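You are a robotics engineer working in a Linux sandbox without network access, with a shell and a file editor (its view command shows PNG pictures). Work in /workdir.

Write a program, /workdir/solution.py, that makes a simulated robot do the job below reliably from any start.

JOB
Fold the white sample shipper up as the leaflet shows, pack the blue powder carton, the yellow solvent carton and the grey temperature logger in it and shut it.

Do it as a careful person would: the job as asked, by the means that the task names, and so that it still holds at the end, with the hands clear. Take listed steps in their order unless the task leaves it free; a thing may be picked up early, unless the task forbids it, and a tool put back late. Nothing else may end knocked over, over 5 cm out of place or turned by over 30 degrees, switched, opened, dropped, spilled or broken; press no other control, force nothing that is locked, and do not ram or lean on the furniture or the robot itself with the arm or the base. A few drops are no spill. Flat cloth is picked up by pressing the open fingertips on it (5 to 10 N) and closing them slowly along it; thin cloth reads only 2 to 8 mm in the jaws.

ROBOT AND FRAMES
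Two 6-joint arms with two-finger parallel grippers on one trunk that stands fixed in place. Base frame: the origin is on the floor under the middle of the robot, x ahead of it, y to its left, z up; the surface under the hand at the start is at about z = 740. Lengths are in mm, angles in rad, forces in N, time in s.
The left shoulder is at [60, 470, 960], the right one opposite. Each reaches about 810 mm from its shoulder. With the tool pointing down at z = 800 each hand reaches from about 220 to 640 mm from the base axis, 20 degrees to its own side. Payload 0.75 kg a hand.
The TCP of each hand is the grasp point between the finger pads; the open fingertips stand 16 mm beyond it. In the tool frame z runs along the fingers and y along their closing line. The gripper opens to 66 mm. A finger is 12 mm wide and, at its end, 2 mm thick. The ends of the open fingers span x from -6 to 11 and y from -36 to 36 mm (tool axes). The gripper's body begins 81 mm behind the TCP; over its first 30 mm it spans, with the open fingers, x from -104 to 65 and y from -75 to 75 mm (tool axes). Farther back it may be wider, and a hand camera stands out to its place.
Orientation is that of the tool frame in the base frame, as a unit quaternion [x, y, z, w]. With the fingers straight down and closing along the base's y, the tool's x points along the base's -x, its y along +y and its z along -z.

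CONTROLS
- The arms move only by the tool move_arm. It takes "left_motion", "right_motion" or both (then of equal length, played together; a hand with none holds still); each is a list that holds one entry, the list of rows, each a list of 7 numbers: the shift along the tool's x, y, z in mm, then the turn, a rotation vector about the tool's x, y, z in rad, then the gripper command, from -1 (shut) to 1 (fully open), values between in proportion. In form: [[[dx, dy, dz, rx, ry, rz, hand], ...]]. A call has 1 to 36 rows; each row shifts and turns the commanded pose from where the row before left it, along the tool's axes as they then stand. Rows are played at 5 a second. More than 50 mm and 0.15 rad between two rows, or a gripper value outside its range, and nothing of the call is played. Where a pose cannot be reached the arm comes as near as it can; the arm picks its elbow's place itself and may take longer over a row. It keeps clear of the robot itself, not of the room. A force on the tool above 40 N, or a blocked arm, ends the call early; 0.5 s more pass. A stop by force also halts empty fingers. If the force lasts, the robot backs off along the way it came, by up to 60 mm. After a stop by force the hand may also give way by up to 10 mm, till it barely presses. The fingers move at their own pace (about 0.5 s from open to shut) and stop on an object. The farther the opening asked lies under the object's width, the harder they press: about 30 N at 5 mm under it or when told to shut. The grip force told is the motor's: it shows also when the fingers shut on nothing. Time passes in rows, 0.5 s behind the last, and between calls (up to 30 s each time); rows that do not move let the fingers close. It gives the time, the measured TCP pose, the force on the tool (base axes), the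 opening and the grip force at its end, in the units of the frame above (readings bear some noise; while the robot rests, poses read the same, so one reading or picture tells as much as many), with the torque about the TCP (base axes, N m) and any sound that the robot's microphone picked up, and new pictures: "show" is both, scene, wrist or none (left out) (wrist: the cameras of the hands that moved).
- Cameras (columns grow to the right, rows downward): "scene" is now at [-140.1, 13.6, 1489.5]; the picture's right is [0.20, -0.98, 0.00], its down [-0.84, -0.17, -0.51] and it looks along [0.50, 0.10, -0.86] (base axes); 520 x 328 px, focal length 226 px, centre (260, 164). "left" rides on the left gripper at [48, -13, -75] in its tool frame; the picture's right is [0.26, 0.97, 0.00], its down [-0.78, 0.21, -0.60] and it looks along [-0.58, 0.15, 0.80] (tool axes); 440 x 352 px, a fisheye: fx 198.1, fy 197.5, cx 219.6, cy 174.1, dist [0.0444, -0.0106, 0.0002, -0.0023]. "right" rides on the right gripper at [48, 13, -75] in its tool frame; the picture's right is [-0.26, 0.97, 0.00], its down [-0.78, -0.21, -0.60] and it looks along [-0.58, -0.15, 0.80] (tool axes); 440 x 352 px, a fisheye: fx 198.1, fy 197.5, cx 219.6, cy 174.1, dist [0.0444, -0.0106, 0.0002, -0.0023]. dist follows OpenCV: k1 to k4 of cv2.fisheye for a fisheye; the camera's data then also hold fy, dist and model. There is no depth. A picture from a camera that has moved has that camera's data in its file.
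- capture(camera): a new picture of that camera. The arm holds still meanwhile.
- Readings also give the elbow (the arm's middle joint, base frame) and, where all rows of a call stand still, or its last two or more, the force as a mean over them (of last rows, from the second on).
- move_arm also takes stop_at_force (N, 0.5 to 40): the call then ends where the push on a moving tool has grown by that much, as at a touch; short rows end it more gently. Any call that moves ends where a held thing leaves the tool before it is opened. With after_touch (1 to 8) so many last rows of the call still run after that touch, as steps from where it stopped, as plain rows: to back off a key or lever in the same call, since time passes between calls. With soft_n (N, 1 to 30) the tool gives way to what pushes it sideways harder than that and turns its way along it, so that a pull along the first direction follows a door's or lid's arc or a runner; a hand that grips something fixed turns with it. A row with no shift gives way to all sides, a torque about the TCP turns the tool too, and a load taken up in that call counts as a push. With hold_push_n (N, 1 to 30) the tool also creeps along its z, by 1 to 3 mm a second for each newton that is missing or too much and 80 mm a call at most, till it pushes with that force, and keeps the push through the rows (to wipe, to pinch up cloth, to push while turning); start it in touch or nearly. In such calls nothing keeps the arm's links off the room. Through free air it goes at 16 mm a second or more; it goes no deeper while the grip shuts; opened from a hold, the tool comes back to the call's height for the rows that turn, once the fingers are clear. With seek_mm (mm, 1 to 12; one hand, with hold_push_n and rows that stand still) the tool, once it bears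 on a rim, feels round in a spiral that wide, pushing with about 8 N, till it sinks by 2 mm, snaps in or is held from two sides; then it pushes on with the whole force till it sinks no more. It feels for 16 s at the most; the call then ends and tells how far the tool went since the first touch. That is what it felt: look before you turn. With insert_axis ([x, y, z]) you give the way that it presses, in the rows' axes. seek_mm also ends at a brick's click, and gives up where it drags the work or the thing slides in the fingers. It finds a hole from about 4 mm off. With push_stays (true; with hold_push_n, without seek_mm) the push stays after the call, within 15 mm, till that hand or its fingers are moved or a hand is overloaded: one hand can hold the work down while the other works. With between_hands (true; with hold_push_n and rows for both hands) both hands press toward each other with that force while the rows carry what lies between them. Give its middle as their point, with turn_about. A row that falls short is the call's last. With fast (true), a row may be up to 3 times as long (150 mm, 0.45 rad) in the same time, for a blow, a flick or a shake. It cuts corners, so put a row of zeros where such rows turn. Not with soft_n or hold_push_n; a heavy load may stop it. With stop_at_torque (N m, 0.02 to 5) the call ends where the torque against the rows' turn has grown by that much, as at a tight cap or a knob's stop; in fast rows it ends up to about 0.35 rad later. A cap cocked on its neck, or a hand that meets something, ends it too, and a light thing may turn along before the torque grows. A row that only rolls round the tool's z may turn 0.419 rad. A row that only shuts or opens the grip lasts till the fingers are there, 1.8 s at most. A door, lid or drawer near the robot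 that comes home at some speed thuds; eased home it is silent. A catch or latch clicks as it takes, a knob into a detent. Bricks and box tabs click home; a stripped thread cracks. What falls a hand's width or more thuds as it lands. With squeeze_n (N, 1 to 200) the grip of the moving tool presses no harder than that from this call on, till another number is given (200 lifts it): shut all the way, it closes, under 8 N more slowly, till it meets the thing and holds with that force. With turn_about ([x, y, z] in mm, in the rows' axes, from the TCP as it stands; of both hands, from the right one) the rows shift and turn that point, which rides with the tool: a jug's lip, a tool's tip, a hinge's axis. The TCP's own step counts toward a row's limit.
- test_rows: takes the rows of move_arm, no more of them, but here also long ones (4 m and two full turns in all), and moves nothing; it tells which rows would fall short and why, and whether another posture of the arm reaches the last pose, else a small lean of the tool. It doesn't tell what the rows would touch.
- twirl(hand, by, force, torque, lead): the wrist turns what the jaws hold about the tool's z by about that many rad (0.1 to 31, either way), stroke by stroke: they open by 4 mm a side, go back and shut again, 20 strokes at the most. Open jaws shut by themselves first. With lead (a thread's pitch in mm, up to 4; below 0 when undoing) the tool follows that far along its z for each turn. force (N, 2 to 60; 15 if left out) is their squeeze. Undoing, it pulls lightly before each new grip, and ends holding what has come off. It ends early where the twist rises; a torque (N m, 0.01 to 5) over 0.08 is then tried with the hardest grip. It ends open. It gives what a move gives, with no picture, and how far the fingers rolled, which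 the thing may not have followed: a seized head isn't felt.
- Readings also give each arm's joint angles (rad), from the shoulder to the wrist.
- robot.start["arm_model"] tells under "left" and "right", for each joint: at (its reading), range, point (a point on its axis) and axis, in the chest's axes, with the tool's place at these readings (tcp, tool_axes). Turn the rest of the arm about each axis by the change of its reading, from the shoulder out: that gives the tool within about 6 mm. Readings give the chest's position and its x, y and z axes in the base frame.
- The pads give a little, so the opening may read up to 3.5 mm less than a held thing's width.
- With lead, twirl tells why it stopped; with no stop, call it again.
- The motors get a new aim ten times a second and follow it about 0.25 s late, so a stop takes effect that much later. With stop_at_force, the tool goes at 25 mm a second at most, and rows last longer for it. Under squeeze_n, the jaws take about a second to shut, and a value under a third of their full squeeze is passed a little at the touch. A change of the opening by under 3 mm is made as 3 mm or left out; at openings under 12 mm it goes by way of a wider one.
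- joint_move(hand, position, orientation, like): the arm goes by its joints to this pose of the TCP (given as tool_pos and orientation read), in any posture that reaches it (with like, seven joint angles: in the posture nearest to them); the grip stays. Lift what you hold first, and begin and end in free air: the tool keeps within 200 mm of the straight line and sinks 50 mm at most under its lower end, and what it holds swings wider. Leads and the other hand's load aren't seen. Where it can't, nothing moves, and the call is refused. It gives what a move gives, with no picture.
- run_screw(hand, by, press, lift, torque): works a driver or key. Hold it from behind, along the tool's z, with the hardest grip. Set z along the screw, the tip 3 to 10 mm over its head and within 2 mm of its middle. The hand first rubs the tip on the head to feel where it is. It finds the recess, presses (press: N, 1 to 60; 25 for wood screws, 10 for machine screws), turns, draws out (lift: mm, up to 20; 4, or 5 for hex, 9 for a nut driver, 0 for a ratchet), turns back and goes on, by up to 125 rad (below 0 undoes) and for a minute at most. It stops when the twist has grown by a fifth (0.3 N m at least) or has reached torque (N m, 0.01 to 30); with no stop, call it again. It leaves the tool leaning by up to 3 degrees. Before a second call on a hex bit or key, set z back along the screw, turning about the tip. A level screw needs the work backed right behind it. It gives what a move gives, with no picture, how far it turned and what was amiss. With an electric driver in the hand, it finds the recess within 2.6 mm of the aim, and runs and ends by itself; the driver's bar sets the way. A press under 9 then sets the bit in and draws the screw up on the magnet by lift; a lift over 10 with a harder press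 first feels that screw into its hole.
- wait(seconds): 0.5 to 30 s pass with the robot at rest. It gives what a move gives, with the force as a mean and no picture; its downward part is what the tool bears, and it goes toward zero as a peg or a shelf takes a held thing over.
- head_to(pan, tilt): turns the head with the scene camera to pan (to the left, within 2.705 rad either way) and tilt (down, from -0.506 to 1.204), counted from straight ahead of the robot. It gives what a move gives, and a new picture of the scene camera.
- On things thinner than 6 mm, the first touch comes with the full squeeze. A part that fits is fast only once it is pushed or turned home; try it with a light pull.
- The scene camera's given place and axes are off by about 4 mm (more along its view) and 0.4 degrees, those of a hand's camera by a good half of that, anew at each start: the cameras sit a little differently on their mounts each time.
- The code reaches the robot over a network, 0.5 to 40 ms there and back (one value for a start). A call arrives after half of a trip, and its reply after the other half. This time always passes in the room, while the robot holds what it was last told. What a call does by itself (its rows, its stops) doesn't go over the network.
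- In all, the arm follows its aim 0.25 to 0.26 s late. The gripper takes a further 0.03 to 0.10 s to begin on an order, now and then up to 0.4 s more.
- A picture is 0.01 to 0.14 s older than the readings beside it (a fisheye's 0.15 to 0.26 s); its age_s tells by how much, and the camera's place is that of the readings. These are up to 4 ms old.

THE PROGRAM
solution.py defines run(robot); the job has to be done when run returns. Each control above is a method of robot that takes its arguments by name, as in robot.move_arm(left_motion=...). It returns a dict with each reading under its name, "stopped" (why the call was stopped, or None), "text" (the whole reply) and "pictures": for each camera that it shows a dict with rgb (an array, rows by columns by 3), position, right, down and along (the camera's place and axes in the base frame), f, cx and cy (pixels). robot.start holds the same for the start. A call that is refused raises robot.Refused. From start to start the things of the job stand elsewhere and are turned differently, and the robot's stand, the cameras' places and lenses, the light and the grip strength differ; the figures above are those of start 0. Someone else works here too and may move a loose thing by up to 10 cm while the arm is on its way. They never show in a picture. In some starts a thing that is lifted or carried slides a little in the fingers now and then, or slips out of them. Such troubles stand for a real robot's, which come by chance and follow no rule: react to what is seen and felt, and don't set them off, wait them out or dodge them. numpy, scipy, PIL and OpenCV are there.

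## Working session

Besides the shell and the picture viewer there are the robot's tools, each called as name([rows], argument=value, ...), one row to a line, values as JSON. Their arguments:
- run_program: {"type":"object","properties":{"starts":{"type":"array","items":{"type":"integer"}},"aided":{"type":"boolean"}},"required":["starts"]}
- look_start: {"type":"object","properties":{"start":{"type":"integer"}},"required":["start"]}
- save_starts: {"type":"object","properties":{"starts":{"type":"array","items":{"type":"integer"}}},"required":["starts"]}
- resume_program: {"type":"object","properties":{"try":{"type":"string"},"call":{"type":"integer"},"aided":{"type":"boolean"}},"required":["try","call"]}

Start 0 reads:
time_s: 0.0
left_tool_pos: [436.4, 374.8, 1062.3]
left_orientation: [0.001, 1.0, 0.002, -0.005]
left_contact_force: [-0.5, 0.1, 0.8]
left_wrist_torque: [0.02, 0.04, 0.0]
left_width: 66.0
left_finger_force: 0.1
left_joint angles: [0.248, 0.105, 0.0, 1.433, -0.002, 1.614, 0.246]
left_elbow: [148.0, 447.8, 1252.0]
right_tool_pos: [289.6, 11.2, 972.5]
right_orientation: [-0.001, 1.0, -0.006, -0.003]
right_contact_force: [-1.2, -1.5, -0.5]
right_wrist_torque: [0.08, -0.03, -0.01]
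right_width: 66.0
right_finger_force: 0.1
right_joint angles: [1.126, 0.688, 0.0, 0.824, 0.0, 1.644, 1.122]
right_elbow: [162.0, -257.0, 1153.9]
chest position: [0.0, 0.0, 960.2]
chest axes: [[1.0, -0.0002, 0.0], [0.0002, 1.0, 0.0], [0.0, 0.0, 1.0]]
head pan, tilt: [0.201, 1.033]
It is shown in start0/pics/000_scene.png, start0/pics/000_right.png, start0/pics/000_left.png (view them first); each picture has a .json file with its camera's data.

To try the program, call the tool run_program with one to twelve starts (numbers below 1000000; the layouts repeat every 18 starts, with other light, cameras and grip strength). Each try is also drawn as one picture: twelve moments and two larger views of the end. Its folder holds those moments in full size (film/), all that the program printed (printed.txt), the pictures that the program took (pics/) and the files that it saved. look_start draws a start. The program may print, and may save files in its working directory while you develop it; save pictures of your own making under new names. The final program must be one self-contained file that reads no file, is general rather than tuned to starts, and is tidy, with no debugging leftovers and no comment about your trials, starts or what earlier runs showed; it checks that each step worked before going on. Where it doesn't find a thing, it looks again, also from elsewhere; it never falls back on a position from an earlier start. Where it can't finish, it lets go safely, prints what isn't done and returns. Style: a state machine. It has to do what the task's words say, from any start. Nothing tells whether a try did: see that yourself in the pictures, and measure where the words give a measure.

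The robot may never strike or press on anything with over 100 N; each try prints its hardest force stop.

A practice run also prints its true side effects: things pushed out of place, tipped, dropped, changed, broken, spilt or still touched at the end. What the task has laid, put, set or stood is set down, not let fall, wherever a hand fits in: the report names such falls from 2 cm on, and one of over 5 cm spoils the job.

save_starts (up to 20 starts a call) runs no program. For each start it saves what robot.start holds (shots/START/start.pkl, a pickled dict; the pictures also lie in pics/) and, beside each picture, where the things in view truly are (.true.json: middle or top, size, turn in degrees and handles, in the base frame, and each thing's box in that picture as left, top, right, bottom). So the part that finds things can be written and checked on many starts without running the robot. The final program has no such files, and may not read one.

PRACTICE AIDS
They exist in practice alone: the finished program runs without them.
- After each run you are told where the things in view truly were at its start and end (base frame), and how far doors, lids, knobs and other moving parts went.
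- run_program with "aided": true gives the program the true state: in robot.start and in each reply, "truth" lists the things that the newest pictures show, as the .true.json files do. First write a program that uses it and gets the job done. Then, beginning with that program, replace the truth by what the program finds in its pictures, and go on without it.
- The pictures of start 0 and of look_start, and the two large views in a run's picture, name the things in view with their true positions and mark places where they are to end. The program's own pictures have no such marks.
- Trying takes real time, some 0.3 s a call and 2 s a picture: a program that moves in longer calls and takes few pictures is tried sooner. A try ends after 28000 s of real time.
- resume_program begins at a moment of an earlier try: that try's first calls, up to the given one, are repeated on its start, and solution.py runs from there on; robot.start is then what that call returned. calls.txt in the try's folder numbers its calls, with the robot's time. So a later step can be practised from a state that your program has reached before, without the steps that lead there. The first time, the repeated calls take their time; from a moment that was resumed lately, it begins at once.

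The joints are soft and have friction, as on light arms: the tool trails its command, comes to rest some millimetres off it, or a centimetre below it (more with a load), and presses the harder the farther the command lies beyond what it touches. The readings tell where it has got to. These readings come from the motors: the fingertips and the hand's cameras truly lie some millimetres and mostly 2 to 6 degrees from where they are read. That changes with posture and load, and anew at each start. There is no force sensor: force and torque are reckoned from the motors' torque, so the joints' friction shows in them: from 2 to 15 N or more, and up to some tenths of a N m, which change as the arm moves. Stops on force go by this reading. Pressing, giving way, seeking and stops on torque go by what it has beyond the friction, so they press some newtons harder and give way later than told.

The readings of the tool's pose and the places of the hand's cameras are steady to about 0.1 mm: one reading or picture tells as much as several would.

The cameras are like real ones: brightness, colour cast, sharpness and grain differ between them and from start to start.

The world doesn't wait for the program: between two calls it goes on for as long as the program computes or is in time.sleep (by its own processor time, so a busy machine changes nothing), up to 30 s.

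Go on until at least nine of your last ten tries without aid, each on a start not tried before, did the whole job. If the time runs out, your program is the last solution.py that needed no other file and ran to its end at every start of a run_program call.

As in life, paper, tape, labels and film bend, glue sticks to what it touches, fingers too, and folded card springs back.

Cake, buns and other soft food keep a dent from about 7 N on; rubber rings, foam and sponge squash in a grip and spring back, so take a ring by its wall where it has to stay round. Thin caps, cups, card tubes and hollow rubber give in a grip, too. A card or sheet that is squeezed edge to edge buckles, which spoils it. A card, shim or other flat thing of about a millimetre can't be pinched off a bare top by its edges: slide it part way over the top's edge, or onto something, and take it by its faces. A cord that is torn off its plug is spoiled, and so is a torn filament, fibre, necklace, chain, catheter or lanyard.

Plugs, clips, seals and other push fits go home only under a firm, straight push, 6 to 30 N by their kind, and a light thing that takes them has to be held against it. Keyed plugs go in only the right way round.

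```bash
cd /workdir; ls -laR . | head -50; cat start0/pics/*.json; nproc; free -g; python3 -c "import cv2, scipy, numpy; print(cv2.__version__, scipy.__version__, numpy.__version__)"
```

```text
.:
total 16
drwxr-xr-x  4 agent agent 4096 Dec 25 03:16 .
drwxr-xr-x 22 root  root  4096 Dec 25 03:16 ..
drwxr-xr-x  2 agent agent 4096 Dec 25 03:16 pics
drwxr-xr-x  3 agent agent 4096 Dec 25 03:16 start0

./pics:
total 8
drwxr-xr-x 2 agent agent 4096 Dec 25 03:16 .
drwxr-xr-x 4 agent agent 4096 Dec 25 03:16 ..

./start0:
total 12
drwxr-xr-x 3 agent agent 4096 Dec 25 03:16 .
drwxr-xr-x 4 agent agent 4096 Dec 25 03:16 ..
drwxr-xr-x 2 agent agent 4096 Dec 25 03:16 pics

./start0/pics:
total 748
drwxr-xr-x 2 agent agent   4096 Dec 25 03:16 .
drwxr-xr-x 3 agent agent   4096 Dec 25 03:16 ..
-rw-r--r-- 1 agent agent    270 Jan  1  1970 000_left.json
-rw-r--r-- 1 agent agent 211083 Jan  1  1970 000_left.png
-rw-r--r-- 1 agent agent    273 Jan  1  1970 000_right.json
-rw-r--r-- 1 agent agent 250450 Jan  1  1970 000_right.png
-rw-r--r-- 1 agent agent    196 Jan  1  1970 000_scene.json
-rw-r--r-- 1 agent agent 278049 Jan  1  1970 000_scene.png
{"position": [389.2, 362.2, 1138.1], "right": [-0.255, 0.9669, 0.0052], "down": [0.7818, 0.203, 0.5895], "along": [0.569, 0.1544, -0.8077], "f": 198.1, "cx": 219.6, "cy": 174.1, "fy": 197.5, "dist": [0.0444, -0.0106, 0.0002, -0.0023], "model": "fisheye", "age_s": 0.238}{"position": [241.6, 24.8, 1047.2], "right": [0.2537, 0.9672, -0.0146], "down": [0.7793, -0.1955, 0.5954], "along": [0.573, -0.1624, -0.8032], "f": 198.1, "cx": 219.6, "cy": 174.1, "fy": 197.5, "dist": [0.0444, -0.0106, 0.0002, -0.0023], "model": "fisheye", "age_s": 0.212}{"position": [-140.1, 13.6, 1489.5], "right": [0.1995, -0.9799, 0.0], "down": [-0.8414, -0.1713, -0.5125], "along":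 [0.5022, 0.1022, -0.8587], "f": 226.2, "cx": 260.0, "cy": 164.0, "age_s": 0.044}2
               total        used        free      shared  buff/cache   available
Mem:               3           0           3           0           0           3
Swap:              0           0           0
4.12.0 1.16.1 2.3.5
```

View /workdir/start0/pics/000_scene.png

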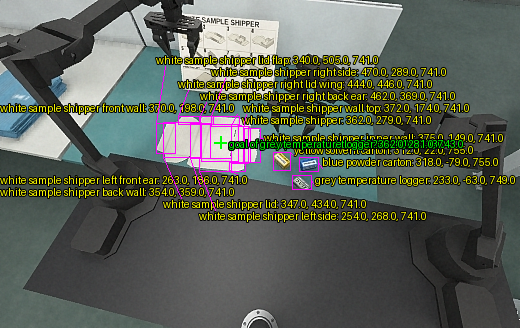

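View /workdir/start0/pics/000_right.png

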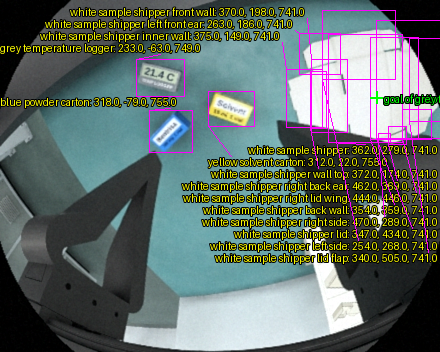

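View /workdir/start0/pics/000_left.png

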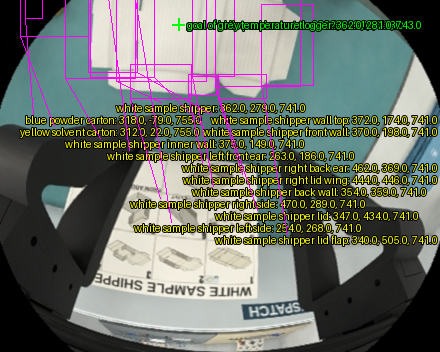

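save_starts(starts=[0,1,2,3,4,5,6,7,8,9,10,11,12,13,14,15,16,17])

```text
shots/0: start.pkl, pics/000_scene.true.json, pics/000_right.true.json, pics/000_left.true.json
shots/1: start.pkl, pics/000_scene.true.json, pics/000_right.true.json, pics/000_left.true.json
shots/2: start.pkl, pics/000_scene.true.json, pics/000_right.true.json, pics/000_left.true.json
shots/3: start.pkl, pics/000_scene.true.json, pics/000_right.true.json, pics/000_left.true.json
shots/4: start.pkl, pics/000_scene.true.json, pics/000_right.true.json, pics/000_left.true.json
shots/5: start.pkl, pics/000_scene.true.json, pics/000_right.true.json, pics/000_left.true.json
shots/6: start.pkl, pics/000_scene.true.json, pics/000_right.true.json, pics/000_left.true.json
shots/7: start.pkl, pics/000_scene.true.json, pics/000_right.true.json, pics/000_left.true.json
shots/8: start.pkl, pics/000_scene.true.json, pics/000_right.true.json, pics/000_left.true.json
shots/9: start.pkl, pics/000_scene.true.json, pics/000_right.true.json, pics/000_left.true.json
shots/10: start.pkl, pics/000_scene.true.json, pics/000_right.true.json, pics/000_left.true.json
shots/11: start.pkl, pics/000_scene.true.json, pics/000_right.true.json, pics/000_left.true.json
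shots/12: start.pkl, pics/000_scene.true.json, pics/000_right.true.json, pics/000_left.true.json
shots/13: start.pkl, pics/000_scene.true.json, pics/000_right.true.json, pics/000_left.true.json
shots/14: start.pkl, pics/000_scene.true.json, pics/000_right.true.json, pics/000_left.true.json
shots/15: start.pkl, pics/000_scene.true.json, pics/000_right.true.json, pics/000_left.true.json
shots/16: start.pkl, pics/000_scene.true.json, pics/000_right.true.json, pics/000_left.true.json
shots/17: start.pkl, pics/000_scene.true.json, pics/000_right.true.json, pics/000_left.true.json
```

```bash
cd /workdir; ls -R shots/0; cat shots/0/pics/000_scene.true.json; echo; python3 -c "
import pickle
s=pickle.load(open('shots/0/start.pkl','rb'))
for k,v in s.items():
    if k=='pictures':
        for c,p in v.items(): print(c,{a:(b if a!='rgb' else b.shape) for a,b in p.items()})
    else: print(k,':',v)
"
```

```text
shots/0:
pics
start.pkl

shots/0/pics:
000_left.json
000_left.png
000_left.true.json
000_right.json
000_right.png
000_right.true.json
000_scene.json
000_scene.png
000_scene.true.json
{"time_s": 0.0, "things": [{"name": "white sample shipper", "centre": [362.0, 279.0, 741.0], "size": [173.0, 118.0, 3.0], "yaw": 6.0, "tilt": 0, "foot_top_z": [740.0, 743.0], "box": [201, 124, 238, 161]}, {"name": "blue powder carton", "centre": [318.0, -79.0, 755.0], "size": [58.0, 32.0, 31.0], "yaw": 115.0, "tilt": 0, "foot_top_z": [740.0, 771.0], "box": [299, 157, 318, 171]}, {"name": "white sample shipper inside", "top": [362.0, 281.0, 743.0], "size": [146.0, 81.0], "yaw": 6.0}, {"name": "yellow solvent carton", "centre": [312.0, 22.0, 755.0], "size": [58.0, 32.0, 31.0], "yaw": 53.0, "tilt": 0, "foot_top_z": [740.0, 771.0], "box": [273, 152, 290, 170]}, {"name": "grey temperature logger",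 "centre": [233.0, -63.0, 749.0], "size": [62.0, 34.0, 18.0], "yaw": 54.0, "tilt": 0, "foot_top_z": [740.0, 758.0], "box": [292, 175, 311, 189]}, {"name": "white sample shipper inner wall", "centre": [375.0, 149.0, 741.0], "handles": [[376.0, 136.0, 741.0]], "moves": "turns", "axis": [-1.0, -0.1, 0.0], "pivot": [373.0, 170.0, 741.0], "now": 0.0, "shut_open": [90.0, 0.0], "box": [244, 128, 260, 162]}, {"name": "white sample shipper left front ear", "centre": [263.0, 186.0, 741.0], "handles": [[273.0, 166.0, 741.0]], "moves": "turns", "axis": [-1.0, -0.1, 0.0], "pivot": [259.0, 213.0, 741.0], "now": -0.0, "shut_open": [90.0, 0.0], "box": [229, 162, 245, 171]}, {"name": "white sample shipper wall top", "centre": [372.0, 174.0, 741.0], "moves": "turns", "axis": [-1.0, -0.1, 0.0], "pivot": [372.0, 177.0, 741.0], "now": -0.0, "shut_open": [90.0, 0.0], "box": [243, 128, 250, 162]}, {"name": "white sample shipper front wall", "centre": [370.0, 198.0, 741.0], "moves": "turns", "axis": [-1.0, -0.1, 0.0], "pivot": [368.0, 220.0, 741.0], "now": -0.0, "shut_open": [90.0, 0.0], "box": [231, 126, 248, 163]}, {"name": "white sample shipper right back ear", "centre": [462.0, 369.0, 741.0], "handles": [[456.0, 387.0, 741.0]], "moves": "turns", "axis": [1.0, 0.1, 0.0], "pivot": [465.0, 345.0, 741.0], "now": 0.0, "shut_open": [90.0, 0.0], "box": [200, 116, 213, 124]}, {"name": "white sample shipper right lid wing", "centre": [444.0, 446.0, 741.0], "handles": [[454.0, 457.0, 741.0]], "moves": "turns", "axis": [0.1, -1.0, 0.0], "pivot": [428.0, 442.0, 741.0], "now": 0.0, "shut_open": [90.0, 0.0], "box": [178, 116, 199, 124]}, {"name": "white sample shipper back wall", "centre": [354.0, 359.0, 741.0], "moves": "turns", "axis": [1.0, 0.1, 0.0], "pivot": [356.0, 338.0, 741.0], "now": -0.0, "shut_open":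 [90.0, 0.0], "box": [190, 123, 210, 158]}, {"name": "white sample shipper right side", "centre": [470.0, 289.0, 741.0], "moves": "turns", "axis": [0.1, -1.0, 0.0], "pivot": [448.0, 287.0, 741.0], "now": 0.0, "shut_open": [90.0, 0.0], "box": [211, 116, 239, 126]}, {"name": "white sample shipper lid", "centre": [347.0, 434.0, 741.0], "moves": "turns", "axis": [1.0, 0.1, 0.0], "pivot": [352.0, 380.0, 741.0], "now": -0.0, "shut_open": [90.0, 0.0], "box": [163, 122, 200, 157]}, {"name": "white sample shipper left side", "centre": [254.0, 268.0, 741.0], "moves": "turns", "axis": [-0.1, 1.0, 0.0], "pivot": [276.0, 270.0, 741.0], "now": 0.0, "shut_open": [90.0, 0.0], "box": [199, 158, 231, 171]}, {"name": "white sample shipper lid flap", "centre": [340.0, 505.0, 741.0], "handles": [[339.0, 515.0, 741.0]], "moves": "turns", "axis": [1.0, 0.1, 0.0], "pivot": [342.0, 488.0, 741.0], "now": 0.0, "shut_open": [90.0, 0.0], "box": [156, 123, 175, 153]}]}
stopped : None
text : time_s: 0.0
left_tool_pos: [436.4, 374.8, 1062.3]
left_orientation: [0.001, 1.0, 0.002, -0.005]
left_contact_force: [-0.5, 0.1, 0.8]
left_wrist_torque: [0.02, 0.04, 0.0]
left_width: 66.0
left_finger_force: 0.1
left_joint angles: [0.248, 0.105, 0.0, 1.433, -0.002, 1.614, 0.246]
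left_elbow: [148.0, 447.8, 1252.0]
right_tool_pos: [289.6, 11.2, 972.5]
right_orientation: [-0.001, 1.0, -0.006, -0.003]
right_contact_force: [-1.2, -1.5, -0.5]
right_wrist_torque: [0.08, -0.03, -0.01]
right_width: 66.0
right_finger_force: 0.1
right_joint angles: [1.126, 0.688, 0.0, 0.824, 0.0, 1.644, 1.122]
right_elbow: [162.0, -257.0, 1153.9]
chest position: [0.0, 0.0, 960.2]
chest axes: [[1.0, -0.0002, 0.0], [0.0002, 1.0, 0.0], [0.0, 0.0, 1.0]]
head pan, tilt: [0.201, 1.033]
time_s : 0.0
left_tool_pos : [436.4, 374.8, 1062.3]
left_orientation : [0.001, 1.0, 0.002, -0.005]
left_contact_force : [-0.5, 0.1, 0.8]
left_wrist_torque : [0.02, 0.04, 0.0]
left_width : 66.0
left_finger_force : 0.1
left_joint angles : [0.248, 0.105, 0.0, 1.433, -0.002, 1.614, 0.246]
left_elbow : [148.0, 447.8, 1252.0]
right_tool_pos : [289.6, 11.2, 972.5]
right_orientation : [-0.001, 1.0, -0.006, -0.003]
right_contact_force : [-1.2, -1.5, -0.5]
right_wrist_torque : [0.08, -0.03, -0.01]
right_width : 66.0
right_finger_force : 0.1
right_joint angles : [1.126, 0.688, 0.0, 0.824, 0.0, 1.644, 1.122]
right_elbow : [162.0, -257.0, 1153.9]
chest position : [0.0, 0.0, 960.2]
chest axes : [[1.0, -0.0002, 0.0], [0.0002, 1.0, 0.0], [0.0, 0.0, 1.0]]
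head pan, tilt : [0.201, 1.033]
scene {'position': array([-140.1,   13.6, 1489.5]), 'right': array([ 0.1995, -0.9799,  0.    ]), 'down': array([-0.8414, -0.1713, -0.5125]), 'along': array([ 0.5022,  0.1022, -0.8587]), 'f': 226.2, 'cx': 260.0, 'cy': 164.0, 'age_s': 0.044, 'rgb': (328, 520, 3)}
right {'position': array([ 241.6,   24.8, 1047.2]), 'right': array([ 0.2537,  0.9672, -0.0146]), 'down': array([ 0.7793, -0.1955,  0.5954]), 'along': array([ 0.573 , -0.1624, -0.8032]), 'f': 198.1, 'cx': 219.6, 'cy': 174.1, 'fy': 197.5, 'dist': array([ 0.0444, -0.0106,  0.0002, -0.0023]), 'model': 'fisheye', 'age_s': 0.212, 'rgb': (352, 440, 3)}
left {'position': array([ 389.2,  362.2, 1138.1]), 'right': array([-0.255 ,  0.9669,  0.0052]), 'down': array([0.7818, 0.203 , 0.5895]), 'along': array([ 0.569 ,  0.1544, -0.8077]), 'f': 198.1, 'cx': 219.6, 'cy': 174.1, 'fy': 197.5, 'dist': array([ 0.0444, -0.0106,  0.0002, -0.0023]), 'model': 'fisheye', 'age_s': 0.238, 'rgb': (352, 440, 3)}
arm_model : {'left': {'at': [0.24819, 0.10437, 0.0, 1.43344, -0.00105, 1.61478, 0.24609], 'range': [[-3.05433, 3.05433], [-1.81514, 1.22173], [0.0, 0.0], [0.03491, 3.10669], [-3.05433, 3.05433], [-1.8326, 2.19911], [-3.05433, 3.05433]], 'point': [[60.0, 470.0, -48.0], [60.0, 470.0, 0.0], [60.0, 470.0, 0.0], [147.7, 447.8, 292.2], [341.5, 398.7, 298.7], [438.4, 374.1, 302.0], [437.3, 374.5, 197.3]], 'axis': [[0.0, 0.0, -1.0], [0.2456, 0.9694, 0.0], [0.0, 0.0, 0.0], [0.2456, 0.9694, 0.0], [-0.9689, 0.2454, -0.0329], [0.2455, 0.9694, 0.0011], [0.0105, -0.0038, 0.9999]], 'slides': [False, False, False, False, False, False, False], 'tcp': [436.4, 374.9, 102.3], 'tool_axes': [[-1.0, 0.0012, 0.0097], [0.0013, 1.0, 0.0038], [-0.0097, 0.0038, -0.9999]]}, 'right': {'at': [1.12574, 0.68749, 0.0, 0.8231, 0.00017, 1.6448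, 1.12294], 'range': [[-3.05433, 3.05433], [-1.81514, 1.22173], [0.0, 0.0], [0.03491, 3.10669], [-3.05433, 3.05433], [-1.8326, 2.19911], [-3.05433, 3.05433]], 'point': [[60.0, -470.0, -48.1], [60.0, -470.0, 0.0], [60.0, -470.0, 0.0], [161.8, -256.6, 194.1], [247.7, -76.4, 206.1], [290.7, 13.7, 212.1], [290.0, 12.4, 107.4]], 'axis': [[0.0, 0.0, 1.0], [-0.9026, 0.4305, 0.0], [0.0, 0.0, 0.0], [-0.9026, 0.4305, 0.0], [0.4297, 0.901, 0.0602], [-0.9026, 0.4305, 0.0001], [-0.006, -0.0123, -0.9999]], 'slides': [False, False, False, False, False, False, False], 'tcp': [289.5, 11.2, 12.4], 'tool_axes': [[-1.0, -0.002, 0.0052], [-0.0021, 0.9999, -0.0123], [-0.0052, -0.0123, -0.9999]]}}
```

```bash
cd /workdir; mkdir -p tmp; python3 -c "
import json,cv2,numpy as np,pickle
for i in range(18):
    t=json.load(open(f'shots/{i}/pics/000_scene.true.json'))['things']
    s=pickle.load(open(f'shots/{i}/start.pkl','rb'))
    print(i, s['left_tool_pos'], s['right_tool_pos'], s['chest position'], s['head pan, tilt'])
    for x in t:
        if 'size' in x: print('    ',x['name'],x.get('centre',x.get('top')),x['size'],x['yaw'])
ims=[cv2.imread(f'shots/{i}/pics/000_scene.png') for i in range(18)]
cv2.imwrite('tmp/a.png',np.vstack([np.hstack(ims[r*3:r*3+3]) for r in range(3)]))
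cv2.imwrite('tmp/b.png',np.vstack([np.hstack(ims[r*3:r*3+3]) for r in range(3,6)]))
cv2.imwrite('tmp/c.png',cv2.resize(ims[0][0:220,130:360],None,fx=5,fy=5,interpolation=cv2.INTER_CUBIC))
"
```

```text
0 [436.4, 374.8, 1062.3] [289.6, 11.2, 972.5] [0.0, 0.0, 960.2] [0.201, 1.033]
     white sample shipper [362.0, 279.0, 741.0] [173.0, 118.0, 3.0] 6.0
     blue powder carton [318.0, -79.0, 755.0] [58.0, 32.0, 31.0] 115.0
     white sample shipper inside [362.0, 281.0, 743.0] [146.0, 81.0] 6.0
     yellow solvent carton [312.0, 22.0, 755.0] [58.0, 32.0, 31.0] 53.0
     grey temperature logger [233.0, -63.0, 749.0] [62.0, 34.0, 18.0] 54.0
1 [372.4, 263.3, 988.5] [289.2, -20.0, 1051.6] [0.1, -0.0, 960.0] [0.503, 1.049]
     white sample shipper [424.0, 244.0, 741.0] [173.0, 118.0, 3.0] 60.0
     blue powder carton [278.0, -93.0, 755.0] [58.0, 32.0, 31.0] 45.0
     white sample shipper inside [422.0, 244.0, 743.0] [146.0, 81.0] 60.0
     yellow solvent carton [319.0, 62.0, 755.0] [58.0, 32.0, 31.0] 129.0
     grey temperature logger [497.0, -55.0, 749.0] [62.0, 34.0, 18.0] 10.0
2 [337.4, 106.6, 1006.7] [380.7, -172.6, 984.3] [0.1, -0.0, 959.9] [-0.379, 0.972]
     white sample shipper [431.0, 125.0, 741.0] [173.0, 118.0, 3.0] -23.0
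     blue powder carton [351.0, -355.0, 755.0] [58.0, 32.0, 31.0] -36.0
     white sample shipper inside [432.0, 127.0, 743.0] [146.0, 81.0] -23.0
     yellow solvent carton [403.0, -133.0, 755.0] [58.0, 32.0, 31.0] 165.0
     grey temperature logger [309.0, -78.0, 749.0] [62.0, 34.0, 18.0] -129.0
3 [323.0, 146.3, 1026.2] [334.2, -116.7, 1018.5] [0.0, 0.1, 959.9] [0.024, 0.972]
     white sample shipper [472.0, 174.0, 741.0] [173.0, 118.0, 3.0] 70.0
     blue powder carton [359.0, -209.0, 755.0] [58.0, 32.0, 31.0] 82.0
     white sample shipper inside [470.0, 175.0, 743.0] [146.0, 81.0] 70.0
     yellow solvent carton [327.0, -8.0, 755.0] [58.0, 32.0, 31.0] -170.0
     grey temperature logger [524.0, -60.0, 749.0] [62.0, 34.0, 18.0] -137.0
4 [406.1, 396.7, 1033.7] [289.5, 0.4, 994.5] [-0.1, 0.0, 960.0] [-0.063, 0.836]
     white sample shipper [317.0, 333.0, 741.0] [173.0, 118.0, 3.0] -79.0
     blue powder carton [449.0, 137.0, 755.0] [58.0, 32.0, 31.0] -51.0
     white sample shipper inside [318.0, 333.0, 743.0] [146.0, 81.0] -79.0
     yellow solvent carton [315.0, 126.0, 755.0] [58.0, 32.0, 31.0] -42.0
     grey temperature logger [314.0, -95.0, 749.0] [62.0, 34.0, 18.0] 121.0
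5 [414.9, 307.7, 1035.2] [348.1, -63.0, 970.7] [-0.1, -0.1, 959.9] [-0.136, 0.763]
     white sample shipper [397.0, 237.0, 741.0] [173.0, 118.0, 3.0] -69.0
     blue powder carton [387.0, -49.0, 755.0] [58.0, 32.0, 31.0] -67.0
     white sample shipper inside [399.0, 238.0, 743.0] [146.0, 81.0] -69.0
     yellow solvent carton [382.0, -176.0, 755.0] [58.0, 32.0, 31.0] 126.0
     grey temperature logger [494.0, 58.0, 749.0] [62.0, 34.0, 18.0] -70.0
6 [315.9, 161.6, 1061.8] [275.5, -90.9, 1068.0] [0.1, 0.1, 960.1] [0.279, 1.016]
     white sample shipper [484.0, 194.0, 741.0] [173.0, 118.0, 3.0] -25.0
     blue powder carton [381.0, -28.0, 755.0] [58.0, 32.0, 31.0] -158.0
     white sample shipper inside [485.0, 196.0, 743.0] [146.0, 81.0] -25.0
     yellow solvent carton [301.0, -129.0, 755.0] [58.0, 32.0, 31.0] 76.0
     grey temperature logger [505.0, -204.0, 749.0] [62.0, 34.0, 18.0] -115.0
7 [331.7, 125.5, 996.4] [326.6, -136.2, 1006.5] [0.2, -0.0, 959.9] [-0.105, 0.702]
     white sample shipper [450.0, 166.0, 741.0] [173.0, 118.0, 3.0] -3.0
     blue powder carton [558.0, -213.0, 755.0] [58.0, 32.0, 31.0] -83.0
     white sample shipper inside [451.0, 168.0, 743.0] [146.0, 81.0] -3.0
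     yellow solvent carton [475.0, -93.0, 755.0] [58.0, 32.0, 31.0] 139.0
     grey temperature logger [392.0, -76.0, 749.0] [62.0, 34.0, 18.0] -85.0
8 [370.4, 360.4, 1053.7] [354.0, -2.8, 978.7] [0.1, 0.1, 960.0] [0.265, 1.016]
     white sample shipper [338.0, 344.0, 741.0] [173.0, 118.0, 3.0] 42.0
     blue powder carton [236.0, 134.0, 755.0] [58.0, 32.0, 31.0] 11.0
     white sample shipper inside [337.0, 345.0, 743.0] [146.0, 81.0] 42.0
     yellow solvent carton [296.0, -88.0, 755.0] [58.0, 32.0, 31.0] 3.0
     grey temperature logger [388.0, -77.0, 749.0] [62.0, 34.0, 18.0] 83.0
9 [350.7, 228.4, 976.3] [339.9, -96.9, 1026.1] [-0.0, 0.1, 959.8] [0.098, 1.021]
     white sample shipper [388.0, 269.0, 741.0] [173.0, 118.0, 3.0] -94.0
     blue powder carton [344.0, -194.0, 755.0] [58.0, 32.0, 31.0] -18.0
     white sample shipper inside [390.0, 269.0, 743.0] [146.0, 81.0] -94.0
     yellow solvent carton [578.0, -38.0, 755.0] [58.0, 32.0, 31.0] -167.0
     grey temperature logger [392.0, -19.0, 749.0] [62.0, 34.0, 18.0] 161.0
10 [364.1, 282.5, 1050.1] [342.7, -86.8, 973.7] [-0.0, 0.0, 960.0] [0.168, 0.761]
     white sample shipper [465.0, 260.0, 741.0] [173.0, 118.0, 3.0] -13.0
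     blue powder carton [433.0, -108.0, 755.0] [58.0, 32.0, 31.0] -106.0
     white sample shipper inside [466.0, 262.0, 743.0] [146.0, 81.0] -13.0
     yellow solvent carton [514.0, -34.0, 755.0] [58.0, 32.0, 31.0] -171.0
     grey temperature logger [383.0, 52.0, 749.0] [62.0, 34.0, 18.0] 150.0
11 [342.5, 379.9, 1063.9] [289.4, 15.6, 975.8] [0.0, 0.1, 959.9] [0.265, 0.871]
     white sample shipper [456.0, 329.0, 741.0] [173.0, 118.0, 3.0] -158.0
     blue powder carton [469.0, -49.0, 755.0] [58.0, 32.0, 31.0] -103.0
     white sample shipper inside [457.0, 327.0, 743.0] [146.0, 81.0] -158.0
     yellow solvent carton [369.0, 71.0, 755.0] [58.0, 32.0, 31.0] 96.0
     grey temperature logger [268.0, -38.0, 749.0] [62.0, 34.0, 18.0] 99.0
12 [401.4, 240.8, 1009.6] [282.6, -66.5, 1068.6] [-0.1, -0.0, 959.9] [0.183, 0.864]
     white sample shipper [515.0, 213.0, 741.0] [173.0, 118.0, 3.0] 120.0
     blue powder carton [406.0, -81.0, 755.0] [58.0, 32.0, 31.0] 157.0
     white sample shipper inside [513.0, 213.0, 743.0] [146.0, 81.0] 120.0
     yellow solvent carton [518.0, -163.0, 755.0] [58.0, 32.0, 31.0] -64.0
     grey temperature logger [541.0, -23.0, 749.0] [62.0, 34.0, 18.0] -116.0
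13 [402.5, 327.2, 1004.0] [344.9, -79.0, 1021.9] [0.0, 0.0, 960.0] [0.428, 0.768]
     white sample shipper [561.0, 250.0, 741.0] [173.0, 118.0, 3.0] 0.0
     blue powder carton [521.0, -51.0, 755.0] [58.0, 32.0, 31.0] 76.0
     white sample shipper inside [561.0, 252.0, 743.0] [146.0, 81.0] 0.0
     yellow solvent carton [375.0, 153.0, 755.0] [58.0, 32.0, 31.0] -8.0
     grey temperature logger [401.0, -36.0, 749.0] [62.0, 34.0, 18.0] -91.0
14 [440.0, 260.0, 973.5] [349.0, -58.5, 999.9] [0.2, 0.1, 960.0] [0.106, 0.845]
     white sample shipper [549.0, 216.0, 741.0] [173.0, 118.0, 3.0] 0.0
     blue powder carton [548.0, -167.0, 755.0] [58.0, 32.0, 31.0] 106.0
     white sample shipper inside [549.0, 218.0, 743.0] [146.0, 81.0] 0.0
     yellow solvent carton [494.0, -44.0, 755.0] [58.0, 32.0, 31.0] -28.0
     grey temperature logger [332.0, -15.0, 749.0] [62.0, 34.0, 18.0] -72.0
15 [356.7, 437.3, 1061.0] [290.0, -8.5, 1064.0] [0.1, -0.1, 960.1] [0.442, 1.059]
     white sample shipper [254.0, 307.0, 741.0] [173.0, 118.0, 3.0] 24.0
     blue powder carton [462.0, -83.0, 755.0] [58.0, 32.0, 31.0] 167.0
     white sample shipper inside [253.0, 308.0, 743.0] [146.0, 81.0] 24.0
     yellow solvent carton [442.0, 12.0, 755.0] [58.0, 32.0, 31.0] -86.0
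     grey temperature logger [286.0, -24.0, 749.0] [62.0, 34.0, 18.0] -121.0
16 [409.7, 244.8, 1023.7] [338.6, -102.9, 984.5] [-0.2, 0.1, 959.8] [0.429, 0.92]
     white sample shipper [462.0, 234.0, 741.0] [173.0, 118.0, 3.0] -13.0
     blue powder carton [467.0, -94.0, 755.0] [58.0, 32.0, 31.0] -137.0
     white sample shipper inside [462.0, 236.0, 743.0] [146.0, 81.0] -13.0
     yellow solvent carton [532.0, 30.0, 755.0] [58.0, 32.0, 31.0] 5.0
     grey temperature logger [465.0, -191.0, 749.0] [62.0, 34.0, 18.0] 162.0
17 [401.5, 329.4, 1018.3] [353.7, -13.9, 986.5] [-0.0, 0.0, 959.8] [-0.042, 0.991]
     white sample shipper [320.0, 231.0, 741.0] [173.0, 118.0, 3.0] -84.0
     blue powder carton [241.0, -142.0, 755.0] [58.0, 32.0, 31.0] 34.0
     white sample shipper inside [322.0, 231.0, 743.0] [146.0, 81.0] -84.0
     yellow solvent carton [456.0, -21.0, 755.0] [58.0, 32.0, 31.0] 104.0
     grey temperature logger [318.0, 14.0, 749.0] [62.0, 34.0, 18.0] -83.0
```

View /workdir/tmp/a.png

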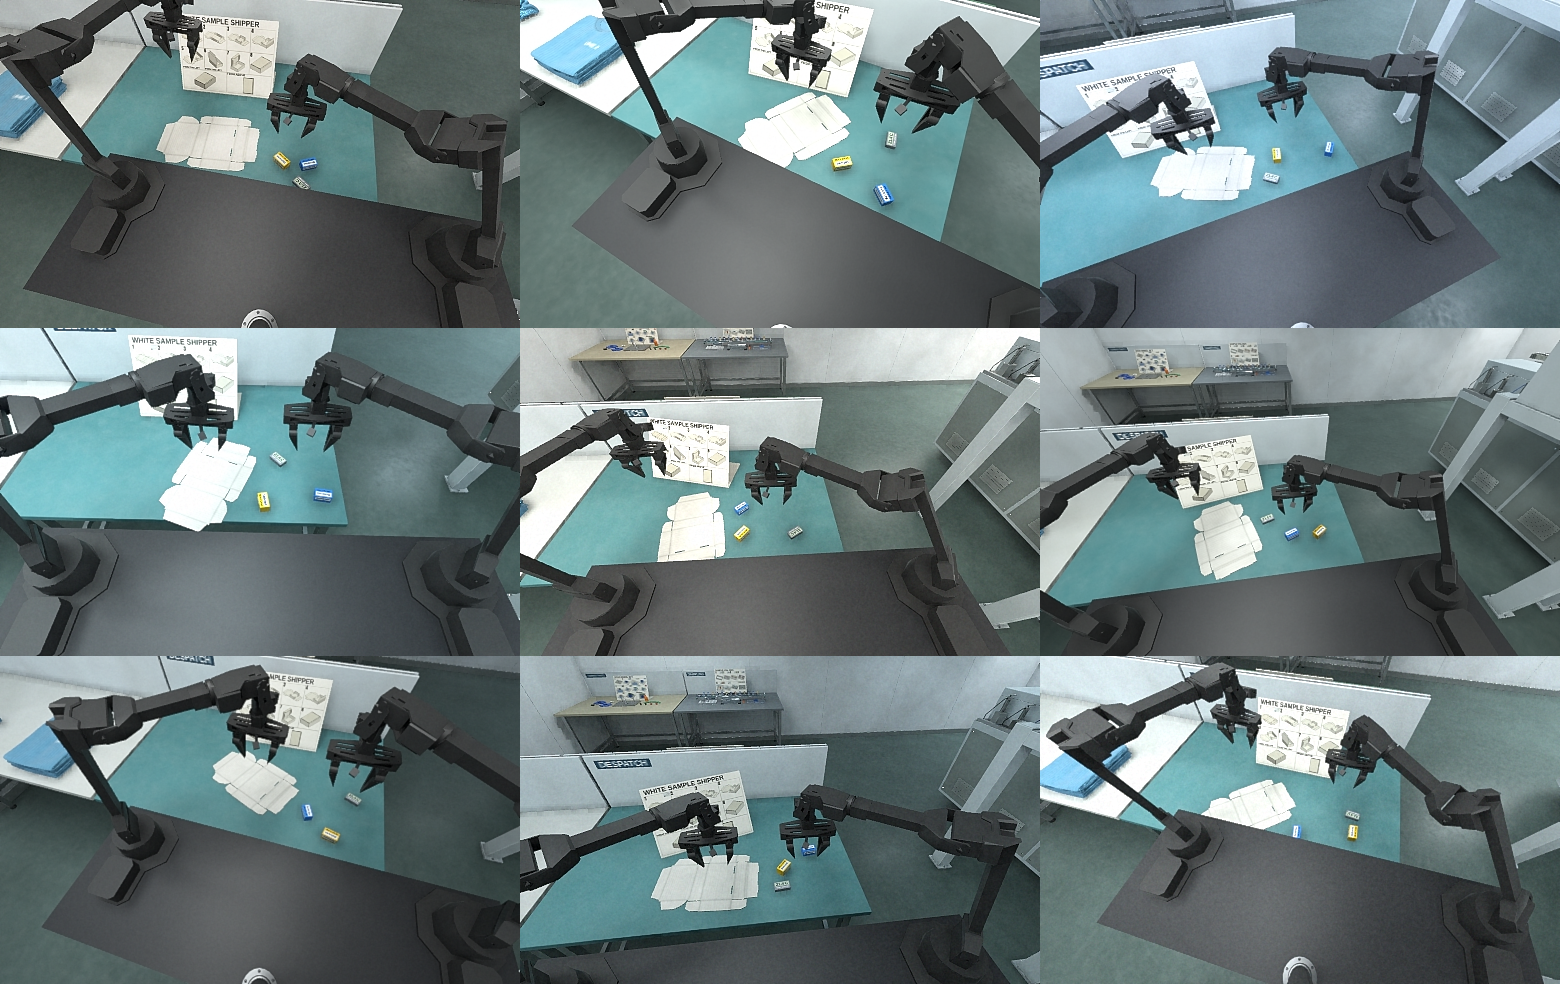

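View /workdir/tmp/b.png

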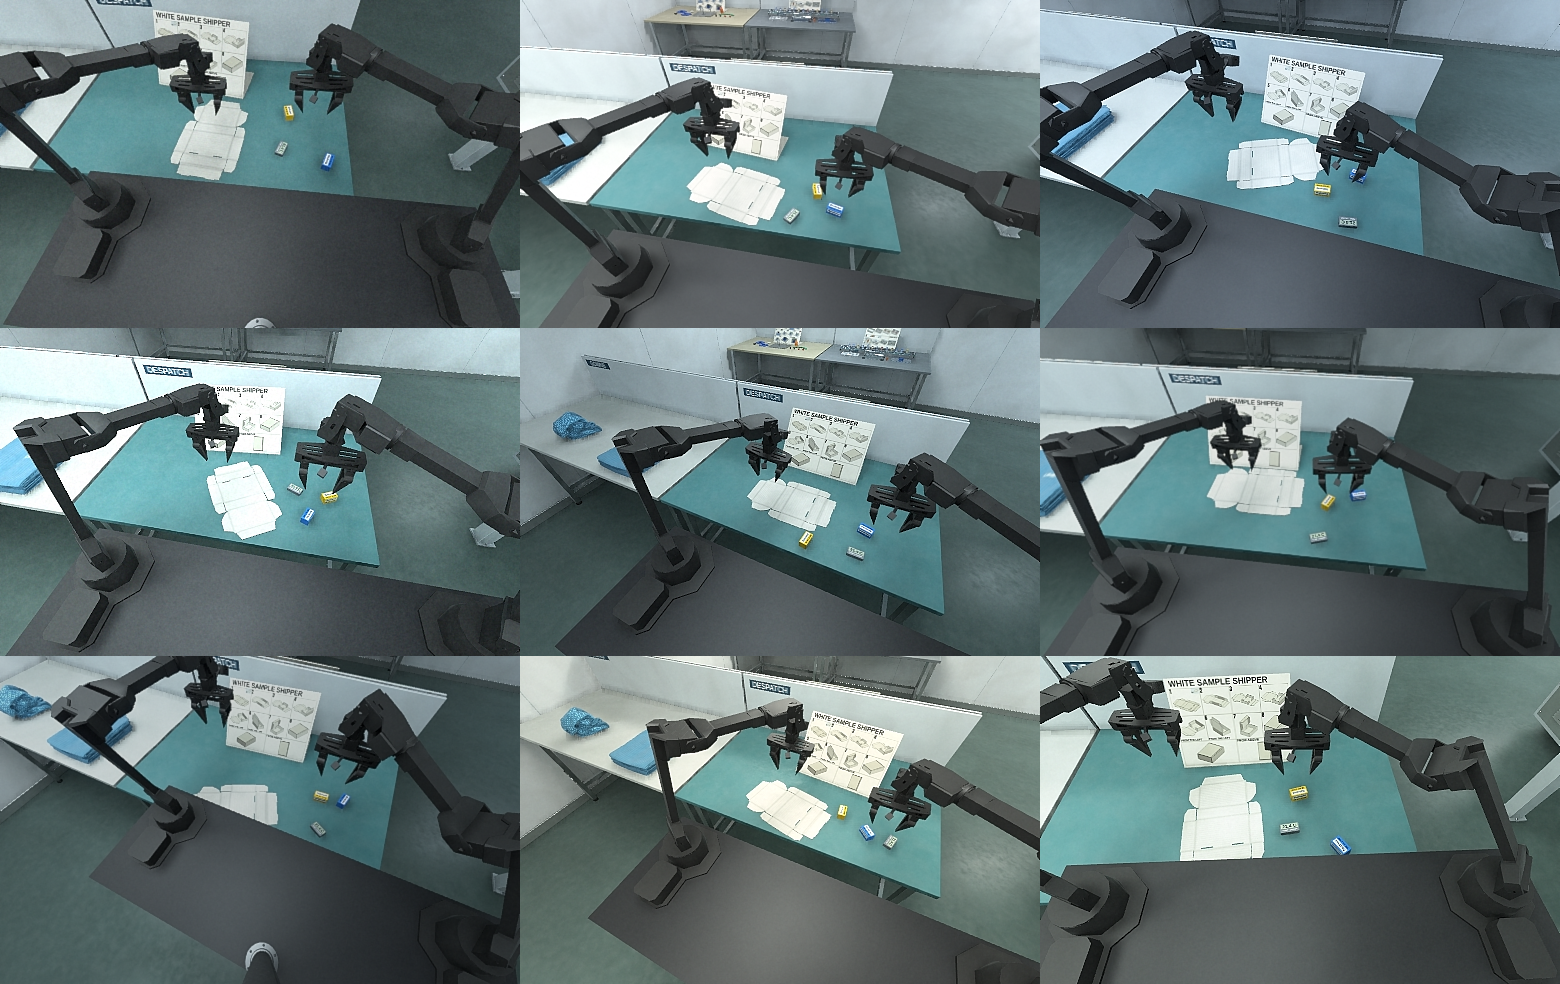

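View /workdir/tmp/c.png

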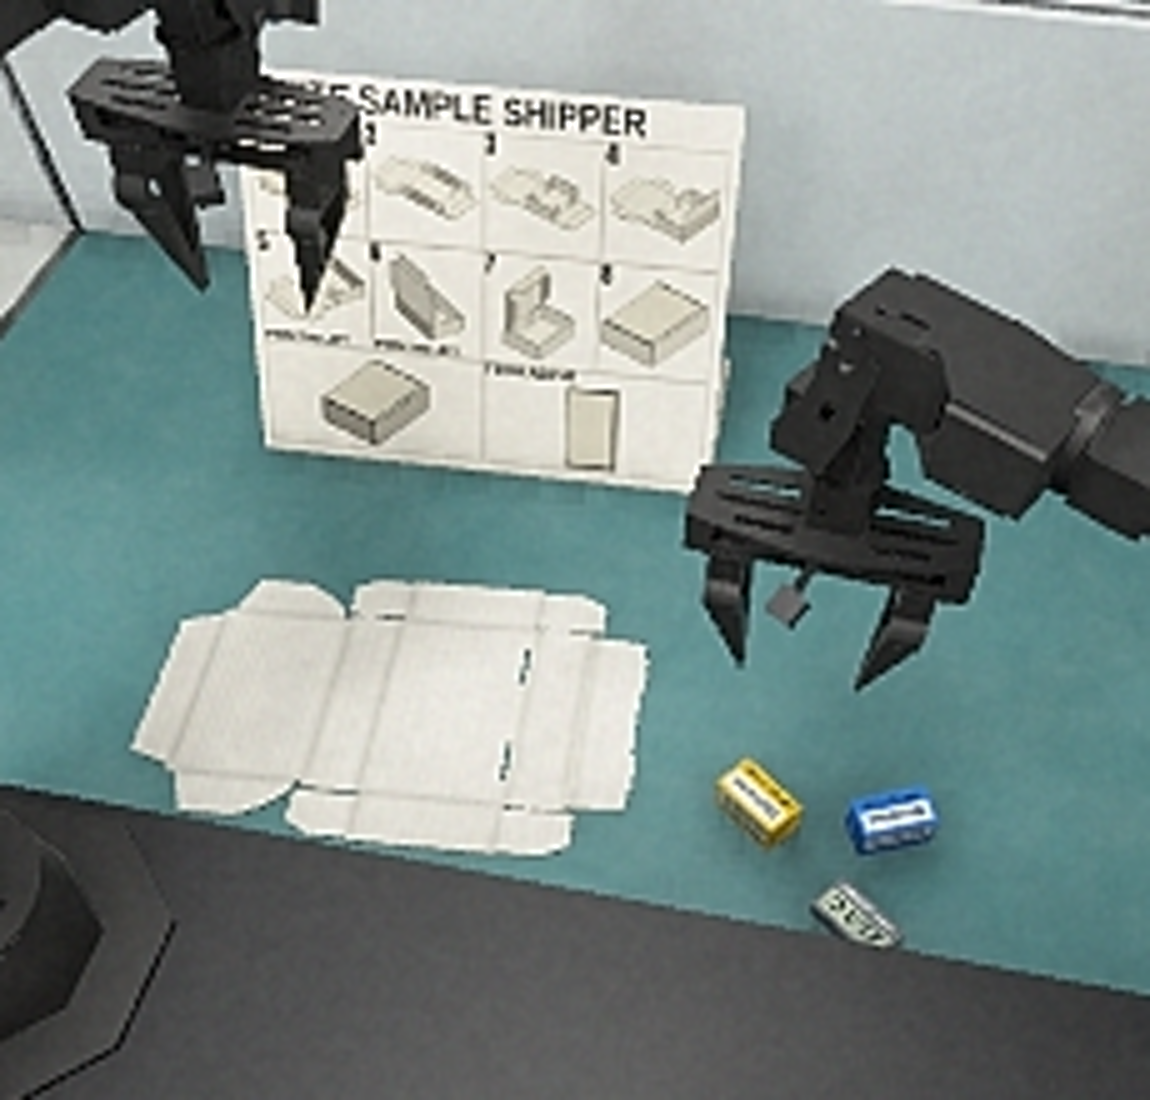

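```bash
cd /workdir
python3 -c "
import pickle,numpy as np
s=pickle.load(open('shots/0/start.pkl','rb'))
p=s['pictures']['scene']
def ray(u,v): return p['along']+p['right']*(u-p['cx'])/p['f']+p['down']*(v-p['cy'])/p['f']
for u,v in [(183,89.5),(272,98.5),(146,46),(378,78),(376,200)]:
    d=ray(u,v); print(p['position']+d*(740-p['position'][2])/d[2])
for u,v in [(279,21)]:
    d=ray(u,v)
    for z in (850,900,950,1000):print(p['position']+d*(z-p['position'][2])/d[2])
"
cat shots/0/pics/000_left.true.json | head -c 1500; pip list 2>/dev/null
```

```text
[632.7593358 548.2978499 740.       ]
[658.07389588 118.9279288  740.        ]
[925.29083307 882.31752505 740.        ]
[ 905.56100317 -374.6128348   740.        ]
[ 235.02096539 -327.22708789  740.        ]
[1116.73282698  166.90728751  850.        ]
[1018.46599141  154.92079123  900.        ]
[920.19915584 142.93429494 950.        ]
[ 821.93232026  130.94779865 1000.        ]
{"time_s": 0.0, "things": [{"name": "white sample shipper", "centre": [362.0, 279.0, 741.0], "size": [173.0, 118.0, 3.0], "yaw": 6.0, "tilt": 0, "foot_top_z": [740.0, 743.0], "box": [116, -25, 206, 81]}, {"name": "blue powder carton", "centre": [318.0, -79.0, 755.0], "size": [58.0, 32.0, 31.0], "yaw": 115.0, "tilt": 0, "foot_top_z": [740.0, 771.0], "box": [25, -3, 42, 18]}, {"name": "white sample shipper inside", "top": [362.0, 281.0, 743.0], "size": [146.0, 81.0], "yaw": 6.0}, {"name": "yellow solvent carton", "centre": [312.0, 22.0, 755.0], "size": [58.0, 32.0, 31.0], "yaw": 53.0, "tilt": 0, "foot_top_z": [740.0, 771.0], "box": [20, -31, 88, 36]}, {"name": "grey temperature logger", "centre": [233.0, -63.0, 749.0], "size": [62.0, 34.0, 18.0], "yaw": 54.0, "tilt": 0, "foot_top_z": [740.0, 758.0]}, {"name": "white sample shipper inner wall", "centre":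 [375.0, 149.0, 741.0], "handles": [[376.0, 136.0, 741.0]], "moves": "turns", "axis": [-1.0, -0.1, 0.0], "pivot": [373.0, 170.0, 741.0], "now": 0.0, "shut_open": [90.0, 0.0], "box": [65, -21, 135, 78]}, {"name": "white sample shipper left front ear", "centre": [263.0, 186.0, 741.0], "handles": [[273.0, 166.0, 741.0]], "moves": "turns", "axis": [-1.0, -0.1, 0.0], "pivot": [259.0, 213.0, 741.0], "now": -0.0, "shut_open": [90.0, 0.0], "box": [107, -40, 151, -10]}, {"name": "white sample shipper wall top", "centre": [372.0, 174.0, 741.0], "moves": "turns", "axis": [-1.0, -0.1, 0.0], "pivot": [372.0, 177.0, 741.0], "now": -0.0, "shut_
```

```bash
cd /workdir; cat > solution.py <<'E'
import numpy as np, time
from scipy.spatial.transform import Rotation as Rot
np.set_printoptions(precision=1, suppress=True)
DOWN=np.array([[-1,0,0],[0,1,0],[0,0,-1.]])
class B:
    def __init__(s, robot):
        s.r=robot; s.last=robot.start
        s.cmd={h:s.pose(h) for h in('left','right')}
        s.g={'left':1,'right':1}
    def pose(s,h):
        return np.array(s.last[h+'_tool_pos'],float), Rot.from_quat(s.last[h+'_orientation']).as_matrix()
    def go(s,h,p,R,g=None,step=40,**kw):
        p0,R0=s.pose(h)
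        if g is not None: s.g[h]=g
        p=np.array(p,float)
        rv=Rot.from_matrix(R0.T@R).as_rotvec()
        n=int(max(1,np.ceil(np.linalg.norm(p-p0)/step),np.ceil(np.linalg.norm(rv)/0.14)))
        rows=[];Rc=R0
        for i in range(n):
            rows.append([*(Rc.T@(p-p0)/n),*(rv/n),s.g[h]]); Rc=Rc@Rot.from_rotvec(rv/n).as_matrix()
        s.last=s.r.move_arm(**{h+'_motion':[[[float(x) for x in r] for r in rows]]},**kw)
        q,Q=s.pose(h)
        print(h,'want',p,'got',q,'rot err',np.degrees(Rot.from_matrix(R.T@Q).as_rotvec()),s.last['stopped'],s.last['time_s'],s.last[h+'_contact_force'])
def run(robot):
    b=B(robot)
    Ry=lambda a:Rot.from_euler('y',a,degrees=True).as_matrix()
    Rz=lambda a:Rot.from_euler('z',a,degrees=True).as_matrix()
    print(robot.start['text'])
    b.go('right',[300,-250,1000],DOWN)
    print(b.last['text'])
    for i in range(3):
        b.last=robot.move_arm(right_motion=[[[0,0,0,0,0,0,1]]]);print(b.pose('right')[0])
    for i in range(5):
        b.last=robot.move_arm(right_motion=[[[2,0,0,0,0,0,1]]]);print(b.pose('right')[0])
    for y in (440,350,260,190):
        for z in (1010,920):
            b.go('left',[620+(z-900)*0.25,y,z],Ry(-35)@DOWN)
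            robot.capture(camera='left')
    b.go('left',[560,340,900],Ry(-35)@DOWN);robot.capture(camera='left')
    b.go('left',[600,340,830],Ry(-35)@DOWN);robot.capture(camera='left')
    for x,y in [(400,200),(400,320),(400,440),(480,440),(480,320),(480,200)]:
        b.go('left',[x,y,850],Ry(25)@DOWN);robot.capture(camera='left')
    b.go('left',[400,560,1000],DOWN)
    print(robot.capture(camera='scene')['text'])
E
```

```text
(no output)
```

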